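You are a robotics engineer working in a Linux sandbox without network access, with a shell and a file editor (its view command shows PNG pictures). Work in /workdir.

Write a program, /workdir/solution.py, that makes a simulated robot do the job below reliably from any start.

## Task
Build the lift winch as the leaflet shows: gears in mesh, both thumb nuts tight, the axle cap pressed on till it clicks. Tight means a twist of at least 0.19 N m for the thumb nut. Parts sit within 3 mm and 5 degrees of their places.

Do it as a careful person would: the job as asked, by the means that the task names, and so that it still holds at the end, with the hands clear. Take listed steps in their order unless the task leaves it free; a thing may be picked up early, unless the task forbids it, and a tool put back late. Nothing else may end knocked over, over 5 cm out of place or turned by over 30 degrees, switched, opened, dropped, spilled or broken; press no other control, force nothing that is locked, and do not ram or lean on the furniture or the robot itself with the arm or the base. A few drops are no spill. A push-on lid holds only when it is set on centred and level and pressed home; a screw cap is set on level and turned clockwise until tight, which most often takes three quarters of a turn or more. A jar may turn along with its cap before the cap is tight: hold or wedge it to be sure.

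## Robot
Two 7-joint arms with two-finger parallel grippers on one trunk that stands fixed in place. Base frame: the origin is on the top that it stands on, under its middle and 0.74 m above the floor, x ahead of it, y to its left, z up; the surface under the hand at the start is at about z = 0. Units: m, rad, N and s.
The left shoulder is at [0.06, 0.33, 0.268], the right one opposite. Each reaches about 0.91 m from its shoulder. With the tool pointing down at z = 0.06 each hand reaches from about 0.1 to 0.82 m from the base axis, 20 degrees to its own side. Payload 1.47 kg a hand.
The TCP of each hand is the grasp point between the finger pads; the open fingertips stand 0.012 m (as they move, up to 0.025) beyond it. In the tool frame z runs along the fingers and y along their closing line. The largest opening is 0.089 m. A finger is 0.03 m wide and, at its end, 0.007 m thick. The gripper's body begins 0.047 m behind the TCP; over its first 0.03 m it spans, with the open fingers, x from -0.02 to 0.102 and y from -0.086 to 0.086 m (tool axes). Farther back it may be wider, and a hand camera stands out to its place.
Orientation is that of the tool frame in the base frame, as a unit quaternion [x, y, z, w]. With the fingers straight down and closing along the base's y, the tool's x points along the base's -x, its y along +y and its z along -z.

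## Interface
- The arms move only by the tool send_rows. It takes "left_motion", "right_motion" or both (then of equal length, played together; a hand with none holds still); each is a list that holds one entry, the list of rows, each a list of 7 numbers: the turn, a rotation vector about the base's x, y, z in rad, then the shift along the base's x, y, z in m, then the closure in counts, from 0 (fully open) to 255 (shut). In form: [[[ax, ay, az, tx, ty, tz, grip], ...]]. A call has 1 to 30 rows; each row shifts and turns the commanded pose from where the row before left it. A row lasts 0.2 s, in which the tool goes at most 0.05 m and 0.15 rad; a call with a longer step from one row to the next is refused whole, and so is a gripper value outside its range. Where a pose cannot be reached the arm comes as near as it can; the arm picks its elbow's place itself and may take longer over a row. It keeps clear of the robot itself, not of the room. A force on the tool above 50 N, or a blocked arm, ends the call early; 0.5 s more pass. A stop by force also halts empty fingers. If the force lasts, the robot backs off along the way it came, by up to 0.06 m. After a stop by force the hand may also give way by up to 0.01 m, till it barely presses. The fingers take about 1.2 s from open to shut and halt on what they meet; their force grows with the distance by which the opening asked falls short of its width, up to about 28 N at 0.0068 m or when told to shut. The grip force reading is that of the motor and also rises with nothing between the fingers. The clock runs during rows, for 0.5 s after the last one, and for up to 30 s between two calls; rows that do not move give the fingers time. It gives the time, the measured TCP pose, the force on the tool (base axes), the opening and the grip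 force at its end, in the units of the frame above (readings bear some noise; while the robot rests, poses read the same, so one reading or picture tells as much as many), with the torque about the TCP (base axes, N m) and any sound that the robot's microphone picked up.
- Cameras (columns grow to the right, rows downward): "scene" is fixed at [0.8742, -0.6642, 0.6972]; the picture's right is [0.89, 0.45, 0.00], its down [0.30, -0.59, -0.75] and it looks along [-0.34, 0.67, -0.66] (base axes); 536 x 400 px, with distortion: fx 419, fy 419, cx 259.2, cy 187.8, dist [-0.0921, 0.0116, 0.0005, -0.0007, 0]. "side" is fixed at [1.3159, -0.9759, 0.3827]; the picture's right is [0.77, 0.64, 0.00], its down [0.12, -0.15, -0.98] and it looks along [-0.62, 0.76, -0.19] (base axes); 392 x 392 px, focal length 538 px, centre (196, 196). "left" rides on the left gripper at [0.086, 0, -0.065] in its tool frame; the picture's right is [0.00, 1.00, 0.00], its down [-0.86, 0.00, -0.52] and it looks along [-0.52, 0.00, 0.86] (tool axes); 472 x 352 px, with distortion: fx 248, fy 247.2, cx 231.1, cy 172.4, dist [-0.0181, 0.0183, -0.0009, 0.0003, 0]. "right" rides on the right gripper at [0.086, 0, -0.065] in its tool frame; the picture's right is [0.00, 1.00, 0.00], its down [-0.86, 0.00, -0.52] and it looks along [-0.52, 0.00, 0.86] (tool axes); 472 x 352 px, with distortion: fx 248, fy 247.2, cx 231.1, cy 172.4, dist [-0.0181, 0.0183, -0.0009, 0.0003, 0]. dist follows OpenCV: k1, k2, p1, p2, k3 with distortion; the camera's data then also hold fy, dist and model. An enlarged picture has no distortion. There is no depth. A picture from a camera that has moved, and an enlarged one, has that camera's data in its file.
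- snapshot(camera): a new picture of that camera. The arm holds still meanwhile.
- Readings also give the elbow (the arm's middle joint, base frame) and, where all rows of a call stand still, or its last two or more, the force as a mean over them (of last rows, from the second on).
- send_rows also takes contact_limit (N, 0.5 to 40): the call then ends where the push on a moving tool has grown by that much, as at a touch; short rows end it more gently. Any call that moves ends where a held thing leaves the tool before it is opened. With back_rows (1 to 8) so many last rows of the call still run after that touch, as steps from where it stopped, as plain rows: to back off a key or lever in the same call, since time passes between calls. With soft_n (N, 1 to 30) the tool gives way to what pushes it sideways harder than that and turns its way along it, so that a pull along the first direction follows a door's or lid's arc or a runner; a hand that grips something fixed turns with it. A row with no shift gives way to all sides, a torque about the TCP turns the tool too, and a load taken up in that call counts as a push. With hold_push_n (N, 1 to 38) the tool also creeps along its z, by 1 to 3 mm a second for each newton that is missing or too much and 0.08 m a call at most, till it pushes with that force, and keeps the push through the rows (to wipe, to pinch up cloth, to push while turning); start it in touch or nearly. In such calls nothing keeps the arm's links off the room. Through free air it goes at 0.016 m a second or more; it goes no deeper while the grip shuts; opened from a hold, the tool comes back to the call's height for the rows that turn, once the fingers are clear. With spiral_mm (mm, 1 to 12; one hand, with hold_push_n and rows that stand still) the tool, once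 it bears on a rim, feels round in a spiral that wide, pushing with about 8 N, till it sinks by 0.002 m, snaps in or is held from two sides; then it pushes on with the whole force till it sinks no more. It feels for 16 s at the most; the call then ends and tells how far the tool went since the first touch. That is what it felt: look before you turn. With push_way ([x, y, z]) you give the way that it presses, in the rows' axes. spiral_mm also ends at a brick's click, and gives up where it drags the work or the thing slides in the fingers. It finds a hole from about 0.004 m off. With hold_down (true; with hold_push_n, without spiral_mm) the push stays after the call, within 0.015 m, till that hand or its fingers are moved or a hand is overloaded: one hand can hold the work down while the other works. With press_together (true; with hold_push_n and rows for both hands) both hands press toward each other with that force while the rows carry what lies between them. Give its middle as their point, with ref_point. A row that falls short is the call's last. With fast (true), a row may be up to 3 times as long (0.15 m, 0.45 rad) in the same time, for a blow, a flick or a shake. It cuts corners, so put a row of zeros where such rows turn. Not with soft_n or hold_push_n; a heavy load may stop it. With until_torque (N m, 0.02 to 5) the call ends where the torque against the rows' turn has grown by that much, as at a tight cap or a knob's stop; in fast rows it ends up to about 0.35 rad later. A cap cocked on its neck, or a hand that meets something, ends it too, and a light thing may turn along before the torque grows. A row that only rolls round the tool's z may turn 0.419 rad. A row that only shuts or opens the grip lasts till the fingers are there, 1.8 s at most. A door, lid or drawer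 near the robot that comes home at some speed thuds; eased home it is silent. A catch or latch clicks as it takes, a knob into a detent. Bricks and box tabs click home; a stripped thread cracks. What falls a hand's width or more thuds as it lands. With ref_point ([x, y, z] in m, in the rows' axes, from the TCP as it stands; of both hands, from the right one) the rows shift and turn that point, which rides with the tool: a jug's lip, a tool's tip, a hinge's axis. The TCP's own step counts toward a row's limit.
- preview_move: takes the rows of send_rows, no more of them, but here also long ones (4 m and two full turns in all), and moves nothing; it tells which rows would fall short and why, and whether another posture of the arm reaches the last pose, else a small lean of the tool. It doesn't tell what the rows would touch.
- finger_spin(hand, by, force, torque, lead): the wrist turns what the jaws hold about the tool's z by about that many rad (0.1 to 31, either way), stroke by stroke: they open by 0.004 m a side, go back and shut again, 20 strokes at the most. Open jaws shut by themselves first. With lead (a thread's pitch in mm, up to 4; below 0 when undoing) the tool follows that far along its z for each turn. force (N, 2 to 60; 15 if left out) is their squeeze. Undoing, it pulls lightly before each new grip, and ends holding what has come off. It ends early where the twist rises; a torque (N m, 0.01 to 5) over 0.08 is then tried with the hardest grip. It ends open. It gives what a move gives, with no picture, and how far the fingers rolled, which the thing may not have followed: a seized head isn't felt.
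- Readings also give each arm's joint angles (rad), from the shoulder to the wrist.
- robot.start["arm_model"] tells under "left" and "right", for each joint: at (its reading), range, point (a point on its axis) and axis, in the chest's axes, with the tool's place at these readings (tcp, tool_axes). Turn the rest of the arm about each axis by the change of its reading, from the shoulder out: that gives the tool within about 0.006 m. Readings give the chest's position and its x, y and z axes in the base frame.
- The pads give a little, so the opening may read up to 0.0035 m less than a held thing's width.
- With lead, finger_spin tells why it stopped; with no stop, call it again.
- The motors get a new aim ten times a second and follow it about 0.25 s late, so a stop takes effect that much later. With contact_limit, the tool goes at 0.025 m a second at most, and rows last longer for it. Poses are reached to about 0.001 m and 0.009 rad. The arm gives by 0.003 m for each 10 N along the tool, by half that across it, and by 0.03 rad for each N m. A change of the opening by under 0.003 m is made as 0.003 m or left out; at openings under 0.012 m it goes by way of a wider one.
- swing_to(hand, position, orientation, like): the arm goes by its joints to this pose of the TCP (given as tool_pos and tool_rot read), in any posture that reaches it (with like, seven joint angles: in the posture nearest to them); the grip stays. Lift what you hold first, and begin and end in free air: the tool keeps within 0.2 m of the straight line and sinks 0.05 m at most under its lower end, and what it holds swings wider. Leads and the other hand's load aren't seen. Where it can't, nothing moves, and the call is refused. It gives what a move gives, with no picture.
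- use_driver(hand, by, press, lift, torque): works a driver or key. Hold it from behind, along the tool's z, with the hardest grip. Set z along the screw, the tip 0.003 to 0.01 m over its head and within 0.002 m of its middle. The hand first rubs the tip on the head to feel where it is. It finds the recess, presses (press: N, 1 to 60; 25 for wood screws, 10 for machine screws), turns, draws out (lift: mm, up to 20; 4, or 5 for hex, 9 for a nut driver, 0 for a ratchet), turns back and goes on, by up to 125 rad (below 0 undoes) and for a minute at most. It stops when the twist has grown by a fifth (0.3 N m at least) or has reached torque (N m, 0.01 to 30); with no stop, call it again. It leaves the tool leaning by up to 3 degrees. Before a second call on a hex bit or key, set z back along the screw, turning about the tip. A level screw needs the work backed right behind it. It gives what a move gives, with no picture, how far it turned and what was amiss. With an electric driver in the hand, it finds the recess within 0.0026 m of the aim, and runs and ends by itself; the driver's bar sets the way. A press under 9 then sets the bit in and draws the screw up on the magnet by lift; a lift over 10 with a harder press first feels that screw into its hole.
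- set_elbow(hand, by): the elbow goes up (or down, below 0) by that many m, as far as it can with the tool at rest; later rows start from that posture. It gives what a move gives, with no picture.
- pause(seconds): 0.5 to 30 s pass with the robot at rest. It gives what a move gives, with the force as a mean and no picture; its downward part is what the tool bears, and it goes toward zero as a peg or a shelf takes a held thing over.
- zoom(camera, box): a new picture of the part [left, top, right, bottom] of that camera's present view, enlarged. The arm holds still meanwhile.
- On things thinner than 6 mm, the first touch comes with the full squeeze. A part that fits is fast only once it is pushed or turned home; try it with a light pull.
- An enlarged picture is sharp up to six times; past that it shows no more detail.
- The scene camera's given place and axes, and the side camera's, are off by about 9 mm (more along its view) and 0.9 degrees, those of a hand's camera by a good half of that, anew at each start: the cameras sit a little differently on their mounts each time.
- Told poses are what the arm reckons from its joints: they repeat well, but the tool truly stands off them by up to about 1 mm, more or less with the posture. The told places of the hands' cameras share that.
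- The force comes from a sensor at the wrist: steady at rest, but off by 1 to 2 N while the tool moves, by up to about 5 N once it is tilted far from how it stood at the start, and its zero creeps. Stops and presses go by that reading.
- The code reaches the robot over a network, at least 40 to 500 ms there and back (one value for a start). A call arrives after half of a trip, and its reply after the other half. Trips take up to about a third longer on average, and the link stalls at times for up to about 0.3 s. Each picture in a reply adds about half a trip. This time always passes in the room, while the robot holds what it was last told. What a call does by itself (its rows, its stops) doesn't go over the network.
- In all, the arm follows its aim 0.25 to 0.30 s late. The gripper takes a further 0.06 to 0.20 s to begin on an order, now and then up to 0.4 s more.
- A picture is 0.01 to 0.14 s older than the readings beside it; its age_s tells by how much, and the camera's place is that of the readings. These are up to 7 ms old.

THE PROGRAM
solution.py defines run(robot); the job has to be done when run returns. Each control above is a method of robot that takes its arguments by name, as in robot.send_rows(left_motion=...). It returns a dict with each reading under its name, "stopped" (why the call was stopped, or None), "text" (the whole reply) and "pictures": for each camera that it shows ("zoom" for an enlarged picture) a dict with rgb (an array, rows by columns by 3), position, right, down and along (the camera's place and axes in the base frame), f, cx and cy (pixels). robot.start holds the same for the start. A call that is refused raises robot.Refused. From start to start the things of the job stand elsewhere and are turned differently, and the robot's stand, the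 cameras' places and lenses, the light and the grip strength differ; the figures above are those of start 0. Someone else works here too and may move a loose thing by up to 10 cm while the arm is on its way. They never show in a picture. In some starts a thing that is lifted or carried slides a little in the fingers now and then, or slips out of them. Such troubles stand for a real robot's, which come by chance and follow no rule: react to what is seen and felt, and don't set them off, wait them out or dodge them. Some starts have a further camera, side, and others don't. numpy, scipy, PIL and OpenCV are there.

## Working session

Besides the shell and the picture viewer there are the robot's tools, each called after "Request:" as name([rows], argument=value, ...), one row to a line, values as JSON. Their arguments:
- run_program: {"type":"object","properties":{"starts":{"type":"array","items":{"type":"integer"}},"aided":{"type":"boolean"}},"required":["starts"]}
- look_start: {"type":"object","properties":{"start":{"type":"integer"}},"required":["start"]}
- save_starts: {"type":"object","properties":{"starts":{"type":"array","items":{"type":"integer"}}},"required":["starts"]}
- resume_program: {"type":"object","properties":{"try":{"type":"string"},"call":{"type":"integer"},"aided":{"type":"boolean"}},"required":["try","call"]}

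Start 0 reads:
time: 0.0
left_tool_pos: [0.3651, 0.1412, 0.3354]
left_tool_rot: [0.0, 1.0, 0.0, 0.0]
left_ft_force: [0.0, 0.0, 0.0]
left_ft_torque: [0.0, 0.0, 0.0]
left_gripper_width: 0.0888
left_gripper_force: 0.1
left_joint angles: [1.072, -0.45, -0.405, 2.126, -0.175, 1.436, -2.416]
left_elbow: [0.0381, 0.414, 0.5528]
right_tool_pos: [0.3673, -0.136, 0.3494]
right_tool_rot: [0.0, 1.0, 0.0, 0.0]
right_ft_force: [0.0, 0.0, 0.0]
right_ft_torque: [0.0, 0.0, 0.0]
right_gripper_width: 0.0888
right_gripper_force: 0.1
right_joint angles: [1.038, -0.422, -0.374, 2.072, -0.15, 1.468, -2.429]
right_elbow: [0.0381, -0.4049, 0.5549]
chest position: [-0.0, -0.0001, 0.2679]
chest axes: [[1.0, 0.0004, 0.0], [-0.0004, 1.0, 0.0], [0.0, 0.0, 1.0]]
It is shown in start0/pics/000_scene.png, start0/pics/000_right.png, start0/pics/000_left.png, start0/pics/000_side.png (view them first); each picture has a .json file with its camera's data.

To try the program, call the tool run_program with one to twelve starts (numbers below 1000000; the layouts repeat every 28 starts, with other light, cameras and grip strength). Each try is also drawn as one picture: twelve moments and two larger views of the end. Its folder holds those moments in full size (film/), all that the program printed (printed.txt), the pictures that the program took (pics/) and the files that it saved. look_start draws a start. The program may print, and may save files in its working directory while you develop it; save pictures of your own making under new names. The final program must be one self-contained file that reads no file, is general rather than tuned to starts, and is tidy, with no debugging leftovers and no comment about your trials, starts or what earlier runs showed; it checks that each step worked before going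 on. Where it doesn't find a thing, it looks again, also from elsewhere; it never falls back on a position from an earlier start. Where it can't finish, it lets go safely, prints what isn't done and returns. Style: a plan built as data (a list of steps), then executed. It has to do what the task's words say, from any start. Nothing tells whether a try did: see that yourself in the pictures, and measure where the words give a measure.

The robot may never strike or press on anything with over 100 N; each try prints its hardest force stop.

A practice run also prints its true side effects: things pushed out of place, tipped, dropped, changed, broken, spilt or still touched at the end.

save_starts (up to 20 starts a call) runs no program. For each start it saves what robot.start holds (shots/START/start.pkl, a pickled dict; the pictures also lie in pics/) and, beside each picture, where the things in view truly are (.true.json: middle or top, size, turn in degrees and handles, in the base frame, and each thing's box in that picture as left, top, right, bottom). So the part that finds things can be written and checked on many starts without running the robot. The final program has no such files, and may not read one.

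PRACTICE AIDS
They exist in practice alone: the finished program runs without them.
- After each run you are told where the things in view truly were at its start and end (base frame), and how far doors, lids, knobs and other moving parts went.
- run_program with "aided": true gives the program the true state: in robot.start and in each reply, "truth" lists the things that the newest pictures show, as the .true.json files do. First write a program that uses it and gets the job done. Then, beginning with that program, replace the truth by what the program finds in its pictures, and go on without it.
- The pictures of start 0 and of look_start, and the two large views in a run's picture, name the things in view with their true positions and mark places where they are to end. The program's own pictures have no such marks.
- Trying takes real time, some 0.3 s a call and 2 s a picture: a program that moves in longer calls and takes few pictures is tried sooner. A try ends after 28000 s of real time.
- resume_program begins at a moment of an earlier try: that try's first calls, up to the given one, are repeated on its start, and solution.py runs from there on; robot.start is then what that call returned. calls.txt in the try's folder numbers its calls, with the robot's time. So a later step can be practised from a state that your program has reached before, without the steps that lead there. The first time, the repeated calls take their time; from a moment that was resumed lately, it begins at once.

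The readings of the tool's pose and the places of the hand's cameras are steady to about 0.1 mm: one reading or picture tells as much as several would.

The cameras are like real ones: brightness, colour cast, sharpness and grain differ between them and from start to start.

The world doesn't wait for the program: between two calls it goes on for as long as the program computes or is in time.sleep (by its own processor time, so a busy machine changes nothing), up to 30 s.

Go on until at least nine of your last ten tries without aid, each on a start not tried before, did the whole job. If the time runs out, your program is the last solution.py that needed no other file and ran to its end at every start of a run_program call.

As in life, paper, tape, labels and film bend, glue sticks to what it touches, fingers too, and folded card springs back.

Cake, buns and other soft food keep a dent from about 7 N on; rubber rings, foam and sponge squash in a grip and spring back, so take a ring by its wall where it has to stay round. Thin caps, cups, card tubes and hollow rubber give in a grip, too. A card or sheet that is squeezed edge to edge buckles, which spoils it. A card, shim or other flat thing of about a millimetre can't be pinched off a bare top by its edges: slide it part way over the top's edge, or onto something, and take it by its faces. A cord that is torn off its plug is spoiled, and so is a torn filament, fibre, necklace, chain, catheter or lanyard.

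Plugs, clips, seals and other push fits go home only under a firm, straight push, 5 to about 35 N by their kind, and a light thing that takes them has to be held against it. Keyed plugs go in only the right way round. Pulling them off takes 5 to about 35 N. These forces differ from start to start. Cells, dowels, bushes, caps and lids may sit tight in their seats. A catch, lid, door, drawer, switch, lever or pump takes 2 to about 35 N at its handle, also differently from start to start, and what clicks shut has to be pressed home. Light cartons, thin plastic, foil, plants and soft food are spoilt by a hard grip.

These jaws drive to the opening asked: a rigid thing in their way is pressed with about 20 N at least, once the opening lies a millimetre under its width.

```bash
cd /workdir; ls -laR . | head -50; for f in start0/pics/*.json; do echo $f; cat $f; echo; done; nproc; free -g; python3 -c "import cv2, scipy, numpy, sys; print(cv2.__version__, scipy.__version__, numpy.__version__, sys.version)"; pip list 2>/dev/null
```

```text
.:
total 16
drwxr-xr-x  4 agent agent 4096 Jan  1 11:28 .
drwxr-xr-x 22 root  root  4096 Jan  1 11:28 ..
drwxr-xr-x  2 agent agent 4096 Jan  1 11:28 pics
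drwxr-xr-x  3 agent agent 4096 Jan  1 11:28 start0

./pics:
total 8
drwxr-xr-x 2 agent agent 4096 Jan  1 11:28 .
drwxr-xr-x 4 agent agent 4096 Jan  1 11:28 ..

./start0:
total 12
drwxr-xr-x 3 agent agent 4096 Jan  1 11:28 .
drwxr-xr-x 4 agent agent 4096 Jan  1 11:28 ..
drwxr-xr-x 2 agent agent 4096 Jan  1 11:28 pics

./start0/pics:
total 1108
drwxr-xr-x 2 agent agent   4096 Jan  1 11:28 .
drwxr-xr-x 3 agent agent   4096 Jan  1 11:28 ..
-rw-r--r-- 1 agent agent    273 Jan  1  1970 000_left.json
-rw-r--r-- 1 agent agent 244264 Jan  1  1970 000_left.png
-rw-r--r-- 1 agent agent    274 Jan  1  1970 000_right.json
-rw-r--r-- 1 agent agent 223728 Jan  1  1970 000_right.png
-rw-r--r-- 1 agent agent    277 Jan  1  1970 000_scene.json
-rw-r--r-- 1 agent agent 366772 Jan  1  1970 000_scene.png
-rw-r--r-- 1 agent agent    197 Jan  1  1970 000_side.json
-rw-r--r-- 1 agent agent 269829 Jan  1  1970 000_side.png
start0/pics/000_left.json
{"position": [0.2784, 0.1408, 0.4004], "right": [-0.0006, 1.0, 0.001], "down": [0.8563, 0.0001, 0.5166], "along": [0.5166, 0.0012, -0.8563], "f": 248.0, "cx": 231.1, "cy": 172.4, "fy": 247.2, "dist": [-0.0181, 0.0183, -0.0009, 0.0003, 0], "model": "radial", "age_s": 0.079}
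start0/pics/000_right.json
{"position": [0.2814, -0.1361, 0.4134], "right": [-0.0006, 1.0, 0.0008], "down": [0.8562, 0.0001, 0.5167], "along": [0.5167, 0.001, -0.8562], "f": 248.0, "cx": 231.1, "cy": 172.4, "fy": 247.2, "dist": [-0.0181, 0.0183, -0.0009, 0.0003, 0], "model": "radial", "age_s": 0.088}
start0/pics/000_scene.json
{"position": [0.8742, -0.6642, 0.6972], "right": [0.8918, 0.4524, 0.0], "down": [0.2979, -0.5873, -0.7525], "along": [-0.3404, 0.6711, -0.6586], "f": 419.0, "cx": 259.2, "cy": 187.8, "fy": 419.0, "dist": [-0.0921, 0.0116, 0.0005, -0.0007, 0], "model": "radial", "age_s": 0.081}
start0/pics/000_side.json
{"position": [1.3159, -0.9759, 0.3827], "right": [0.7722, 0.6354, 0.0], "down": [0.123, -0.1495, -0.9811], "along": [-0.6234, 0.7576, -0.1936], "f": 538.5, "cx": 196.0, "cy": 196.0, "age_s": 0.107}
2
               total        used        free      shared  buff/cache   available
Mem:               3           0           3           0           0           3
Swap:              0           0           0
4.12.0 1.16.1 2.3.5 3.13.15 (main, Aug  5 2026, 12:25:43) [GCC 15.3.0]
```

View /workdir/start0/pics/000_scene.png

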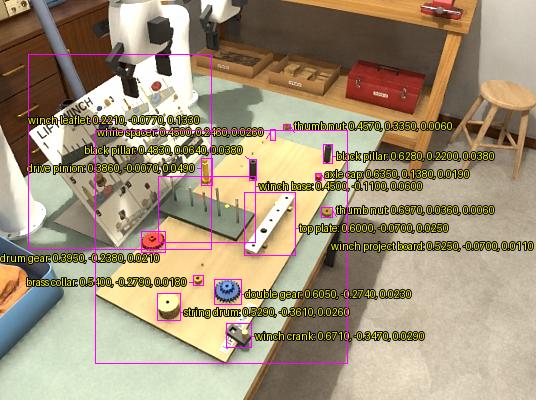

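View /workdir/start0/pics/000_right.png

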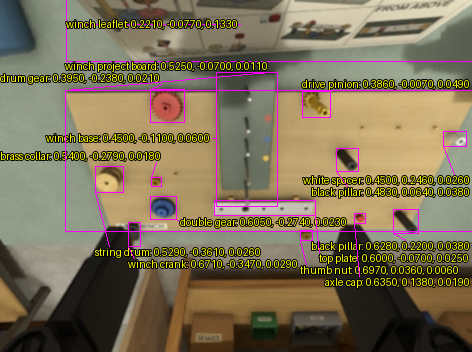

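View /workdir/start0/pics/000_left.png

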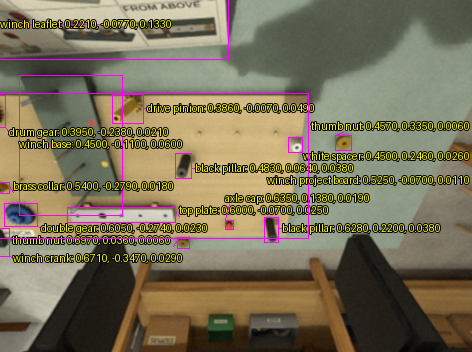

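View /workdir/start0/pics/000_side.png

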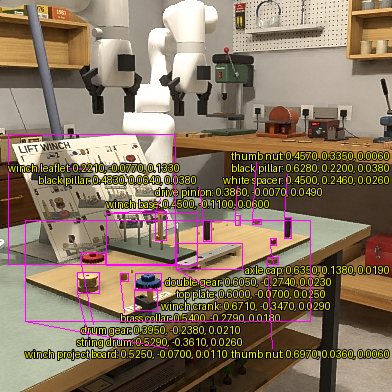

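```bash
cd /workdir; cat > solution.py <<'EOF'
import numpy as np
def run(robot):
    s = robot.start
    print({k:v for k,v in s.items() if k not in ('pictures',)})
    r = robot.zoom(camera='scene', box=[20,50,220,250])
    print(r['text'])
    print({k:(v if k!='rgb' else v.shape) for k,v in r['pictures']['zoom'].items()})
    robot.zoom(camera='side', box=[0,130,180,270])
    robot.zoom(camera='side', box=[0,130,90,200])
    robot.zoom(camera='side', box=[70,130,160,200])
    robot.zoom(camera='side', box=[20,190,110,260])
    robot.zoom(camera='side', box=[90,190,180,260])
    robot.zoom(camera='scene', box=[130,130,300,270])
    robot.zoom(camera='scene', box=[130,220,300,360])
    robot.zoom(camera='scene', box=[230,110,360,260])
EOF
```

```text
(no output)
```

Request:
run_program(starts=[0], aided=true)

```text
start 0: the program ran to its end; ended at 3 s after 9 calls; force stops 0; side effects: none; picture: runs/001_start0/film.png
truly, at the start (base frame, m): winch base middle [0.45, -0.11, 0.06], turned -179.0 degrees; double gear middle [0.605, -0.274, 0.023], turned -161.0 degrees; drive pinion middle [0.386, -0.007, 0.049], turned -17.0 degrees; brass collar middle [0.54, -0.279, 0.018], turned -64.0 degrees; drum gear middle [0.395, -0.238, 0.021], turned -105.0 degrees; string drum middle [0.529, -0.361, 0.026], turned -44.0 degrees; white spacer middle [0.45, 0.246, 0.026], turned 76.0 degrees; black pillar middle [0.483, 0.064, 0.038], turned -155.0 degrees; black pillar middle [0.628, 0.22, 0.038], turned 118.0 degrees; top plate middle [0.6, -0.07, 0.025], turned 90.0 degrees; winch crank middle [0.671, -0.347, 0.029], turned -9.0 degrees; thumb nut middle [0.697, 0.036, 0.006], turned -135.0 degrees; thumb nut middle [0.457, 0.335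, 0.006], turned 160.0 degrees; axle cap middle [0.635, 0.138, 0.019], turned 48.0 degrees; winch leaflet middle [0.221, -0.077, 0.133], turned 93.0 degrees; winch project board middle [0.525, -0.07, 0.011], turned 90.0 degrees
truly, at the end (base frame, m): winch base middle [0.45, -0.11, 0.06], turned -179.0 degrees; double gear middle [0.605, -0.274, 0.023], turned -161.0 degrees; drive pinion middle [0.386, -0.007, 0.049], turned -17.0 degrees; brass collar middle [0.54, -0.279, 0.018], turned -64.0 degrees; drum gear middle [0.395, -0.238, 0.021], turned -105.0 degrees; string drum middle [0.529, -0.361, 0.026], turned -44.0 degrees; white spacer middle [0.45, 0.246, 0.026], turned 76.0 degrees; black pillar middle [0.483, 0.064, 0.038], turned -155.0 degrees; black pillar middle [0.628, 0.22, 0.038], turned 118.0 degrees; top plate middle [0.6, -0.07, 0.025], turned 90.0 degrees; winch crank middle [0.671, -0.347, 0.029], turned -9.0 degrees; thumb nut middle [0.697, 0.036, 0.006], turned -135.0 degrees; thumb nut middle [0.457, 0.335, 0.006], turned 160.0 degrees; axle cap middle [0.635, 0.138, 0.019], turned 48.0 degrees; winch leaflet middle [0.221, -0.077, 0.133], turned 93.0 degrees; winch project board middle [0.525, -0.07, 0.011], turned 90.0 degrees
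ot_top_z': [0.0, 0.011]}, {'name': 'thumb nut', 'centre': [0.457, 0.335, 0.006], 'size': [0.025, 0.025, 0.011], 'yaw': 160.0, 'tilt': 0, 'foot_top_z': [0.0, 0.011]}, {'name': 'axle cap', 'centre': [0.635, 0.138, 0.019], 'size': [0.016, 0.016, 0.014], 'yaw': 48.0, 'tilt': 0, 'foot_top_z': [0.012, 0.027]}, {'name': 'winch leaflet', 'centre': [0.221, -0.077, 0.133], 'size': [0.42, 0.193, 0.265], 'yaw': 93.0, 'tilt': 0, 'foot_top_z': [0.0, 0.265]}, {'name': 'winch project board', 'centre': [0.525, -0.07, 0.011], 'size': [0.66, 0.3, 0.021], 'yaw': 90.0, 'tilt': 0, 'foot_top_z': [0.0, 0.021]}], 'arm_model': {'left': {'at': [1.07093, -0.44977, -0.40544, 2.12599, -0.17366, 1.43571, -2.41519], 'range': [[-3.05433, 3.05433], [-2.02458, 2.05949], [-3.05433, 3.05433], [-0.05236, 3.15905], [-3.05433, 3.05433], [-1.65806, 3.10669], [-3.05433, 3.05433]], 'point': [[0.06, 0.33, 0.0], [0.06, 0.33, 0.0], [-0.001, 0.4418, 0.2639], [0.038, 0.4136, 0.2849], [0.3084, 0.1915, 0.3142], [0.3084, 0.1915, 0.3142], [0.3652, 0.141, 0.2172]], 'axis': [[0.0, 0.0, -1.0], [0.8777, 0.4792, 0.0], [0.2083, -0.3815, -0.9006], [0.6363, 0.7521, -0.1714], [-0.741, 0.6578, 0.1352], [0.6638, 0.7479, -0.0002], [0.0005, -0.0002, 1.0]], 'slides': [False, False, False, False, False, False, False], 'tcp': [0.3651, 0.1411, 0.0674], 'tool_axes': [[-1.0, -0.0004, 0.0005], [-0.0004, 1.0, 0.0002], [-0.0005, 0.0002, -1.0]]}, 'right': {'at': [1.03882, -0.42185, -0.37263, 2.07101, -0.15045, 1.468, -2.43002], 'range': [[-3.05433, 3.05433], [-2.02458, 2.05949], [-3.05433, 3.05433], [-0.05236, 3.15905], [-3.05433, 3.05433], [-1.65806, 3.10669], [-3.05433, 3.05433]], 'point': [[0.06, -0.33, 0.0], [0.06, -0.33, 0.0], [-0.0009, -0.4334, 0.2673], [0.0382, -0.4046, 0.2874], [0.3098, -0.1857, 0.3283], [0.3098, -0.1857, 0.3283], [0.3673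, -0.1361, 0.2313]], 'axis': [[0.0, 0.0, 1.0], [-0.8618, 0.5072, 0.0], [-0.2077, -0.3529, 0.9123], [-0.6342, 0.7587, 0.1491], [0.7531, 0.6498, -0.103], [-0.6533, 0.7571, -0.0001], [-0.0002, -0.0003, -1.0]], 'slides': [False, False, False, False, False, False, False], 'tcp': [0.3672, -0.1361, 0.0815], 'tool_axes': [[-1.0, -0.0003, 0.0002], [-0.0003, 1.0, -0.0003], [-0.0002, -0.0003, -1.0]]}}}
1.90 times; it has an f, cx and cy of its own
{'position': array([ 0.8742, -0.6642,  0.6972]), 'right': array([0.8918, 0.4524, 0.    ]), 'down': array([ 0.2979, -0.5873, -0.7525]), 'along': array([-0.3404,  0.6711, -0.6586]), 'f': 797.4, 'cx': 542.3, 'cy': 273.4, 'age_s': 0.101, 'rgb': (396, 536, 3)}
```

Request:
save_starts(starts=[0,1,2,3,4,5,6,7,8,9,10,11,12,13])

```text
shots/0: start.pkl, pics/000_scene.true.json, pics/000_right.true.json, pics/000_left.true.json, pics/000_side.true.json
shots/1: start.pkl, pics/000_scene.true.json, pics/000_right.true.json, pics/000_left.true.json, pics/000_side.true.json
shots/2: start.pkl, pics/000_scene.true.json, pics/000_right.true.json, pics/000_left.true.json, pics/000_side.true.json
shots/3: start.pkl, pics/000_scene.true.json, pics/000_right.true.json, pics/000_left.true.json, pics/000_side.true.json
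shots/4: start.pkl, pics/000_scene.true.json, pics/000_right.true.json, pics/000_left.true.json, pics/000_side.true.json
shots/5: start.pkl, pics/000_scene.true.json, pics/000_right.true.json, pics/000_left.true.json, pics/000_side.true.json
shots/6: start.pkl, pics/000_scene.true.json, pics/000_right.true.json, pics/000_left.true.json, pics/000_side.true.json
shots/7: start.pkl, pics/000_scene.true.json, pics/000_right.true.json, pics/000_left.true.json, pics/000_side.true.json
shots/8: start.pkl, pics/000_scene.true.json, pics/000_right.true.json, pics/000_left.true.json, pics/000_side.true.json
shots/9: start.pkl, pics/000_scene.true.json, pics/000_right.true.json, pics/000_left.true.json, pics/000_side.true.json
shots/10: start.pkl, pics/000_scene.true.json, pics/000_right.true.json, pics/000_left.true.json, pics/000_side.true.json
shots/11: start.pkl, pics/000_scene.true.json, pics/000_right.true.json, pics/000_left.true.json, pics/000_side.true.json
shots/12: start.pkl, pics/000_scene.true.json, pics/000_right.true.json, pics/000_left.true.json, pics/000_side.true.json
shots/13: start.pkl, pics/000_scene.true.json, pics/000_right.true.json, pics/000_left.true.json, pics/000_side.true.json
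```

```bash
cd /workdir; ls -R runs | head -50; cat runs/001_start0/calls.txt; python3 -c "
import json
d=json.load(open('shots/0/pics/000_scene.true.json'))
for t in (d if isinstance(d,list) else d.values()): print(t)
"; head -c 3000 runs/001_start0/printed.txt
```

```text
runs:
001_start0

runs/001_start0:
calls.txt
film
film.png
pics
printed.txt
solution.py

runs/001_start0/film:
00_0s.png
01_0s.png
02_0s.png
03_0s.png
04_0s.png
05_0s.png
06_3s.png
07_3s.png
08_3s.png
09_3s.png
10_3s.png
11_3s.png

runs/001_start0/pics:
000_left.json
000_left.png
000_right.json
000_right.png
000_scene.json
000_scene.png
000_side.json
000_side.png
001_zoom.json
001_zoom.png
002_zoom.json
002_zoom.png
003_zoom.json
003_zoom.png
004_zoom.json
004_zoom.png
005_zoom.json
005_zoom.png
006_zoom.json
006_zoom.png
007_zoom.json
007_zoom.png
008_zoom.json
008_zoom.png
1 0.1 s zoom
2 0.5 s zoom
3 0.8 s zoom
4 1.1 s zoom
5 1.4 s zoom
6 1.8 s zoom
7 2.1 s zoom
8 2.5 s zoom
9 2.8 s zoom
0.0
[{'name': 'winch base', 'centre': [0.45, -0.11, 0.06], 'size': [0.21, 0.09, 0.098], 'yaw': -179.0, 'tilt': 1, 'foot_top_z': [0.01, 0.11], 'box': [158, 176, 255, 242]}, {'name': 'double gear', 'centre': [0.605, -0.274, 0.023], 'size': [0.051, 0.051, 0.022], 'yaw': -161.0, 'tilt': 0, 'foot_top_z': [0.012, 0.034], 'box': [214, 279, 241, 304]}, {'name': 'drive pinion', 'centre': [0.386, -0.007, 0.049], 'size': [0.028, 0.028, 0.073], 'yaw': -17.0, 'tilt': 0, 'foot_top_z': [0.012, 0.085], 'box': [201, 158, 212, 185]}, {'name': 'brass collar', 'centre': [0.54, -0.279, 0.018], 'size': [0.016, 0.016, 0.012], 'yaw': -64.0, 'tilt': 0, 'foot_top_z': [0.012, 0.024], 'box': [193, 275, 203, 285]}, {'name': 'drum gear', 'centre': [0.395, -0.238, 0.021], 'size': [0.051, 0.051, 0.018], 'yaw': -105.0, 'tilt': 0, 'foot_top_z': [0.012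, 0.03], 'box': [141, 231, 165, 252]}, {'name': 'string drum', 'centre': [0.529, -0.361, 0.026], 'size': [0.04, 0.04, 0.028], 'yaw': -44.0, 'tilt': 0, 'foot_top_z': [0.012, 0.04], 'box': [157, 293, 180, 320]}, {'name': 'white spacer', 'centre': [0.45, 0.246, 0.026], 'size': [0.014, 0.014, 0.028], 'yaw': 76.0, 'tilt': 0, 'foot_top_z': [0.012, 0.04], 'box': [270, 129, 275, 140]}, {'name': 'black pillar', 'centre': [0.483, 0.064, 0.038], 'size': [0.018, 0.018, 0.051], 'yaw': -155.0, 'tilt': 0, 'foot_top_z': [0.012, 0.063], 'box': [249, 159, 256, 180]}, {'name': 'black pillar', 'centre': [0.628, 0.22, 0.038], 'size': [0.018, 0.018, 0.051], 'yaw': 118.0, 'tilt': 0, 'foot_top_z': [0.012, 0.063], 'box': [323, 144, 332, 163]}, {'name': 'top plate', 'centre': [0.6, -0.07, 0.025], 'size': [0.2, 0.03, 0.008], 'yaw': 90.0, 'tilt': 0, 'foot_top_z': [0.021, 0.029], 'box': [244, 192, 295, 255]}, {'name': 'winch crank', 'centre': [0.671, -0.347, 0.029], 'size': [0.043, 0.02, 0.034], 'yaw': -9.0, 'tilt': 0, 'foot_top_z': [0.012, 0.046], 'box': [226, 323, 251, 347]}, {'name': 'thumb nut', 'centre': [0.697, 0.036, 0.006], 'size': [0.025, 0.025, 0.011], 'yaw': -135.0, 'tilt': 0, 'foot_top_z': [0.0, 0.011], 'box': [321, 207, 332, 217]}, {'name': 'thumb nut', 'centre': [0.457, 0.335, 0.006], 'size': [0.025, 0.025, 0.011], 'yaw': 160.0, 'tilt': 0, 'foot_top_z': [0.0, 0.011], 'box': [283, 124, 290, 130]}, {'name': 'axle cap', 'centre': [0.635, 0.138, 0.019], 'size': [0.016, 0.016, 0.014], 'yaw': 48.0, 'tilt': 0, 'foot_top_z': [0.012, 0.027], 'box': [315, 173, 321, 180]}, {'name': 'winch leaflet', 'centre': [0.221, -0.077, 0.133], 'size': [0.42, 0.193, 0.265], 'yaw': 93.0, 'tilt': 0, 'foot_top_z': [0.0, 0.265], 'box': [28, 54, 211, 249]}, {'name': 'winch project board', 'centre': [0.525, -0.07,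 0.011], 'size': [0.66, 0.3, 0.021], 'yaw': 90.0, 'tilt': 0, 'foot_top_z': [0.0, 0.021], 'box': [95, 130, 347, 363]}]
{'stopped': None, 'text': 'time: 0.0\nleft_tool_pos: [0.3651, 0.1412, 0.3354]\nleft_tool_rot: [0.0, 1.0, 0.0, 0.0]\nleft_ft_force: [0.0, 0.0, 0.0]\nleft_ft_torque: [0.0, 0.0, 0.0]\nleft_gripper_width: 0.0888\nleft_gripper_force: 0.1\nleft_joint angles: [1.072, -0.45, -0.405, 2.126, -0.175, 1.436, -2.416]\nleft_elbow: [0.0381, 0.414, 0.5528]\nright_tool_pos: [0.3673, -0.136, 0.3494]\nright_tool_rot: [0.0, 1.0, 0.0, 0.0]\nright_ft_force: [0.0, 0.0, 0.0]\nright_ft_torque: [0.0, 0.0, 0.0]\nright_gripper_width: 0.0888\nright_gripper_force: 0.1\nright_joint angles: [1.038, -0.422, -0.374, 2.072, -0.15, 1.468, -2.429]\nright_elbow: [0.0381, -0.4049, 0.5549]\nchest position: [-0.0, -0.0001, 0.2679]\nchest axes: [[1.0, 0.0004, 0.0], [-0.0004, 1.0, 0.0], [0.0, 0.0, 1.0]]', 'time': 0.0, 'left_tool_pos': [0.3651, 0.1412, 0.3354], 'left_tool_rot': [0.0, 1.0, 0.0, 0.0], 'left_ft_force': [0.0, 0.0, 0.0], 'left_ft_torque': [0.0, 0.0, 0.0], 'left_gripper_width': 0.0888, 'left_gripper_force': 0.1, 'left_joint angles': [1.072, -0.45, -0.405, 2.126, -0.175, 1.436, -2.416], 'left_elbow': [0.0381, 0.414, 0.5528], 'right_tool_pos': [0.3673, -0.136, 0.3494], 'right_tool_rot': [0.0, 1.0, 0.0, 0.0], 'right_ft_force': [0.0, 0.0, 0.0], 'right_ft_torque': [0.0, 0.0, 0.0], 'right_gripper_width': 0.0888, 'right_gripper_force': 0.1, 'right_joint angles': [1.038, -0.422, -0.374, 2.072, -0.15, 1.468, -2.429], 'right_elbow': [0.0381, -0.4049, 0.5549], 'chest position': [-0.0, -0.0001, 0.2679], 'chest axes': [[1.0, 0.0004, 0.0], [-0.0004, 1.0, 0.0], [0.0, 0.0, 1.0]], 'truth': [{'name': 'winch base', 'centre': [0.45, -0.11, 0.06], 'size': [0.21, 0.09, 0.098], 'yaw': -179.0, 'tilt': 1, 'foot_top_z':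 [0.01, 0.11]}, {'name': 'double gear', 'centre': [0.605, -0.274, 0.023], 'size': [0.051, 0.051, 0.022], 'yaw': -161.0, 'tilt': 0, 'foot_top_z': [0.012, 0.034]}, {'name': 'drive pinion', 'centre': [0.386, -0.007, 0.049], 'size': [0.028, 0.028, 0.073], 'yaw': -17.0, 'tilt': 0, 'foot_top_z': [0.012, 0.085]}, {'name': 'brass collar', 'centre': [0.54, -0.279, 0.018], 'size': [0.016, 0.016, 0.012], 'yaw': -64.0, 'tilt': 0, 'foot_top_z': [0.012, 0.024]}, {'name': 'drum gear', 'centre': [0.395, -0.238, 0.021], 'size': [0.051, 0.051, 0.018], 'yaw': -105.0, 'tilt': 0, 'foot_top_z': [0.012, 0.03]}, {'name': 'string drum', 'centre': [0.529, -0.361, 0.026], 'size': [0.04, 0.04, 0.028], 'yaw': -44.0, 'tilt': 0, 'foot_top_z': [0.012, 0.04]}, {'name': 'white spacer', 'centre': [0.45, 0.246, 0.026], 'size': [0.014, 0.014, 0.028], 'yaw': 76.0, 'tilt': 0, 'foot_top_z': [0.012, 0.04]}, {'name': 'black pillar', 'centre': [0.483, 0.064, 0.038], 'size': [0.018, 0.018, 0.051], 'yaw': -155.0, 'tilt': 0, 'foot_top_z': [0.012, 0.063]}, {'name': 'black pillar', 'centre': [0.628, 0.22, 0.038], 'size': [0.018, 0.018, 0.051], 'yaw': 118.0, 'tilt': 0, 'foot_top_z': [0.012, 0.063]}, {'name': 'top plate', 'centre': [0.6, -0.07, 0.025], 'size': [0.2, 0.03, 0.008], 'yaw': 90.0, 'tilt': 0, 'foot_top_z': [0.021, 0.029]}, {'na
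```

View /workdir/runs/001_start0/pics/001_zoom.png

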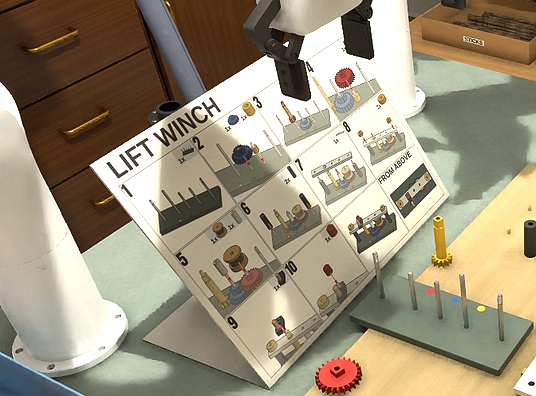

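View /workdir/runs/001_start0/pics/002_zoom.png

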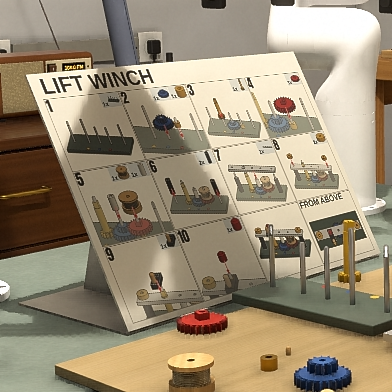

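View /workdir/runs/001_start0/pics/007_zoom.png

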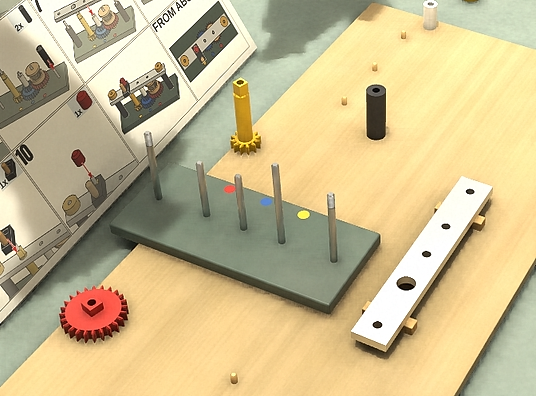

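View /workdir/runs/001_start0/pics/008_zoom.png

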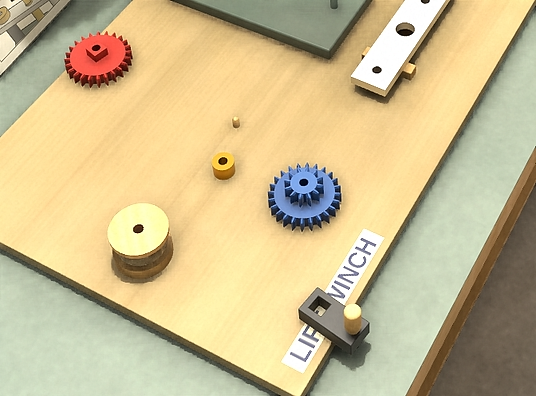

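View /workdir/runs/001_start0/film.png

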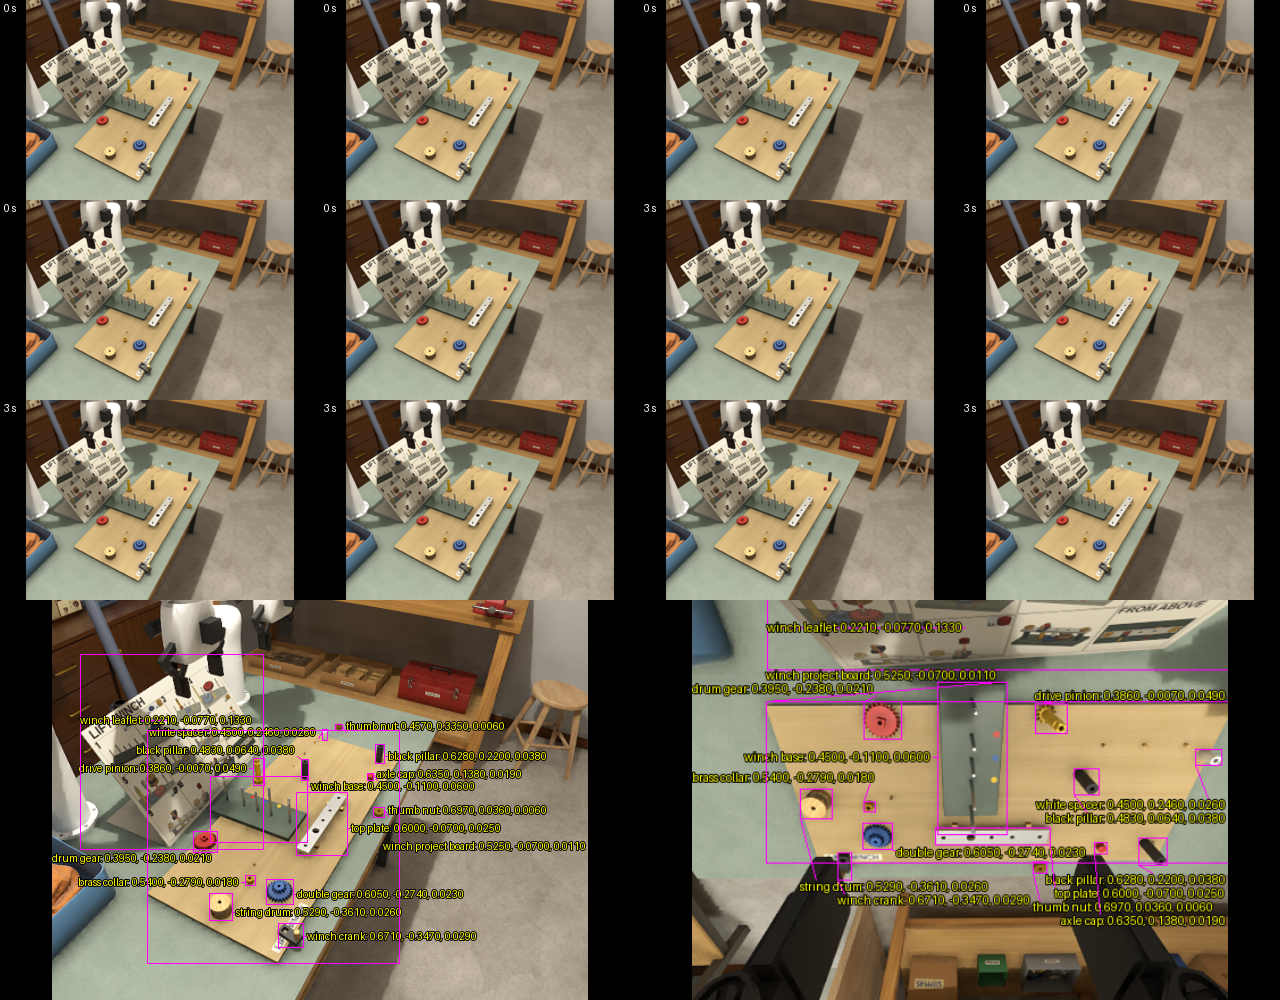

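```bash
cd /workdir; cat > solution.py <<'EOF'
import numpy as np
def run(robot):
    robot.send_rows(right_motion=[[[0,0,0,0.02,0.03,0.02,0]]*6], left_motion=[[[0,0,0,0.0,0.03,0.0,0]]*6])
    for j in range(3):
        for i in range(4):
            x = 20+ i*36+j*10; y=145+j*30-i*4
            robot.zoom(camera='side', box=[x-8,y-8,x+58,y+58])
    for j in range(3):
        for i in range(3):
            x = 50+ i*40+j*15; y=90+j*40-i*18
            robot.zoom(camera='scene', box=[x-8,y-8,x+82,y+58])
EOF
python3 - <<'EOF'
import pickle, numpy as np, json
from PIL import Image
ims=[]
for s in range(14):
    d=pickle.load(open(f'/workdir/shots/{s}/start.pkl','rb'))
    ims.append(d['pictures']['scene']['rgb'])
    print(s, list(d['pictures']), [p['rgb'].shape for p in d['pictures'].values()], d['left_tool_pos'], d['right_tool_pos'], d['chest position'])
    t=json.load(open(f'/workdir/shots/{s}/pics/000_scene.true.json'))
    for o in t: print('    ',o['name'],o['centre'],o['size'],o['yaw'],o['tilt'],o['foot_top_z'])
W=Image.new('RGB',(536*3,400*3))
for i,im in enumerate(ims[1:10]):
    W.paste(Image.fromarray(im).resize((536,400)),(536*(i%3),400*(i//3)))
W.save('/workdir/pics/scenes.png')
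EOF
```

```text
0 ['scene', 'right', 'left', 'side'] [(400, 536, 3), (352, 472, 3), (352, 472, 3), (392, 392, 3)] [0.3651, 0.1412, 0.3354] [0.3673, -0.136, 0.3494] [-0.0, -0.0001, 0.2679]Traceback (most recent call last):
  File "<stdin>", line 9, in <module>
TypeError: string indices must be integers, not 'str'
```

Request:
run_program(starts=[0])

```text
start 0: the program ran to its end; ended at 9 s after 22 calls; force stops 0; side effects: none; picture: runs/003_start0/film.png
truly, at the start (base frame, m): winch base middle [0.45, -0.11, 0.06], turned -179.0 degrees; double gear middle [0.605, -0.274, 0.023], turned -161.0 degrees; drive pinion middle [0.386, -0.007, 0.049], turned -17.0 degrees; brass collar middle [0.54, -0.279, 0.018], turned -64.0 degrees; drum gear middle [0.395, -0.238, 0.021], turned -105.0 degrees; string drum middle [0.529, -0.361, 0.026], turned -44.0 degrees; white spacer middle [0.45, 0.246, 0.026], turned 76.0 degrees; black pillar middle [0.483, 0.064, 0.038], turned -155.0 degrees; black pillar middle [0.628, 0.22, 0.038], turned 118.0 degrees; top plate middle [0.6, -0.07, 0.025], turned 90.0 degrees; winch crank middle [0.671, -0.347, 0.029], turned -9.0 degrees; thumb nut middle [0.697, 0.036, 0.006], turned -135.0 degrees; thumb nut middle [0.457, 0.335, 0.006], turned 160.0 degrees; axle cap middle [0.635, 0.138, 0.019], turned 48.0 degrees; winch leaflet middle [0.221, -0.077, 0.133], turned 93.0 degrees; winch project board middle [0.525, -0.07, 0.011], turned 90.0 degrees
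truly, at the end (base frame, m): winch base middle [0.45, -0.11, 0.06], turned -179.0 degrees; double gear middle [0.605, -0.274, 0.023], turned -161.0 degrees; drive pinion middle [0.386, -0.007, 0.049], turned -17.0 degrees; brass collar middle [0.54, -0.279, 0.018], turned -64.0 degrees; drum gear middle [0.395, -0.238, 0.021], turned -105.0 degrees; string drum middle [0.529, -0.361, 0.026], turned -44.0 degrees; white spacer middle [0.45, 0.246, 0.026], turned 76.0 degrees; black pillar middle [0.483, 0.064, 0.038], turned -155.0 degrees; black pillar middle [0.628, 0.22, 0.038], turned 118.0 degrees; top plate middle [0.6, -0.07, 0.025], turned 90.0 degrees; winch crank middle [0.671, -0.347, 0.029], turned -9.0 degrees; thumb nut middle [0.697, 0.036, 0.006], turned -135.0 degrees; thumb nut middle [0.457, 0.335, 0.006], turned 160.0 degrees; axle cap middle [0.635, 0.138, 0.019], turned 48.0 degrees
```

View /workdir/pics/scenes.png

```text
The path /workdir/pics/scenes.png does not exist. Please provide a valid path.
```

```bash
cd /workdir; head -c 700 shots/0/pics/000_scene.true.json; echo; python3 - <<'EOF'
import pickle, numpy as np, json, glob
from PIL import Image
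ims=[]
for s in range(14):
    d=pickle.load(open(f'/workdir/shots/{s}/start.pkl','rb'))
    ims.append(d['pictures']['scene']['rgb'])
    print(s, list(d['pictures']), [p['rgb'].shape[:2] for p in d['pictures'].values()], d['left_tool_pos'], d['right_tool_pos'], d['chest position'], d['pictures']['scene']['position'])
W=Image.new('RGB',(536*3,400*3))
for i,im in enumerate(ims[1:10]):
    W.paste(Image.fromarray(im).resize((536,400)),(536*(i%3),400*(i//3)))
W.save('/workdir/pics/scenes.png')
fs=sorted(glob.glob('runs/003_start0/pics/*zoom.png'))
W=Image.new('RGB',(392*4,392*3))
for i,f in enumerate(fs[:12]):
    W.paste(Image.open(f),(392*(i%4),392*(i//4)))
W.save('pics/leaf_side.png')
W=Image.new('RGB',(536*3,400*3))
for i,f in enumerate(fs[12:]):
    W.paste(Image.open(f),(536*(i%3),400*(i//3)))
W.save('pics/leaf_scene.png')
EOF
```

```text
{"time_s": 0.0, "things": [{"name": "winch base", "centre": [0.45, -0.11, 0.06], "size": [0.21, 0.09, 0.098], "yaw": -179.0, "tilt": 1, "foot_top_z": [0.01, 0.11], "box": [158, 176, 255, 242]}, {"name": "double gear", "centre": [0.605, -0.274, 0.023], "size": [0.051, 0.051, 0.022], "yaw": -161.0, "tilt": 0, "foot_top_z": [0.012, 0.034], "box": [214, 279, 241, 304]}, {"name": "drive pinion", "centre": [0.386, -0.007, 0.049], "size": [0.028, 0.028, 0.073], "yaw": -17.0, "tilt": 0, "foot_top_z": [0.012, 0.085], "box": [201, 158, 212, 185]}, {"name": "brass collar", "centre": [0.54, -0.279, 0.018], "size": [0.016, 0.016, 0.012], "yaw": -64.0, "tilt": 0, "foot_top_z": [0.012, 0.024], "box": [193,
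0 ['scene', 'right', 'left', 'side'] [(400, 536), (352, 472), (352, 472), (392, 392)] [0.3651, 0.1412, 0.3354] [0.3673, -0.136, 0.3494] [-0.0, -0.0001, 0.2679] [ 0.8742 -0.6642  0.6972]
1 ['scene', 'right', 'left', 'side'] [(400, 536), (352, 472), (352, 472), (392, 392)] [0.4015, 0.2297, 0.3017] [0.3768, -0.1081, 0.3377] [-0.0001, -0.0001, 0.2681] [1.0141 0.3684 0.8074]
2 ['scene', 'right', 'left', 'side'] [(400, 536), (352, 472), (352, 472), (392, 392)] [0.3377, 0.1991, 0.3555] [0.4329, -0.1619, 0.2737] [-0.0, 0.0, 0.2678] [0.8762 0.8427 0.9842]
3 ['scene', 'right', 'left', 'side'] [(400, 536), (352, 472), (352, 472), (392, 392)] [0.3746, 0.1136, 0.3556] [0.4457, -0.2172, 0.2666] [0.0001, -0.0001, 0.2681] [1.025  0.3045 0.8294]
4 ['scene', 'right', 'left', 'side'] [(400, 536), (352, 472), (352, 472), (392, 392)] [0.4403, 0.1425, 0.288] [0.3618, -0.1507, 0.3593] [0.0, -0.0001, 0.2679] [0.9729 0.4472 0.753 ]
5 ['scene', 'right', 'left', 'side'] [(400, 536), (352, 472), (352, 472), (392, 392)] [0.4325, 0.1656, 0.3008] [0.4349, -0.1573, 0.2832] [0.0001, -0.0002, 0.268] [ 0.8644 -0.4803  0.7923]
6 ['scene', 'right', 'left', 'side'] [(400, 536), (352, 472), (352, 472), (392, 392)] [0.4159, 0.2029, 0.2854] [0.3563, -0.1619, 0.3393] [0.0, -0.0, 0.2682] [ 1.0357 -0.6313  0.7135]
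7 ['scene', 'right', 'left', 'side'] [(400, 536), (352, 472), (352, 472), (392, 392)] [0.3502, 0.1738, 0.3346] [0.4142, -0.2072, 0.2976] [-0.0001, 0.0001, 0.268] [0.9588 0.5084 0.719 ]
8 ['scene', 'right', 'left', 'side'] [(400, 536), (352, 472), (352, 472), (392, 392)] [0.4113, 0.2122, 0.2679] [0.3687, -0.1317, 0.3316] [-0.0002, 0.0001, 0.2681] [1.1171 0.5232 0.6285]
9 ['scene', 'right', 'left', 'side'] [(400, 536), (352, 472), (352, 472), (392, 392)] [0.4079, 0.2193, 0.3059] [0.4111, -0.211, 0.277] [0.0001, 0.0, 0.268] [1.0332 0.5477 0.6134]
10 ['scene', 'right', 'left', 'side'] [(400, 536), (352, 472), (352, 472), (392, 392)] [0.4271, 0.1791, 0.2589] [0.4241, -0.1857, 0.3077] [0.0001, -0.0001, 0.268] [0.8884 0.4377 0.8144]
11 ['scene', 'right', 'left', 'side'] [(400, 536), (352, 472), (352, 472), (392, 392)] [0.4185, 0.1975, 0.3113] [0.3452, -0.1847, 0.3591] [-0.0001, -0.0, 0.2679] [0.8425 0.4686 0.7618]
12 ['scene', 'right', 'left', 'side'] [(400, 536), (352, 472), (352, 472), (392, 392)] [0.4274, 0.1765, 0.2719] [0.3372, -0.1991, 0.344] [0.0, -0.0, 0.2681] [ 1.0033 -0.712   0.6702]
13 ['scene', 'right', 'left', 'side'] [(400, 536), (352, 472), (352, 472), (392, 392)] [0.4176, 0.1988, 0.2724] [0.4246, -0.1847, 0.2799] [0.0001, -0.0001, 0.268] [0.9613 0.592  0.7326]
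```

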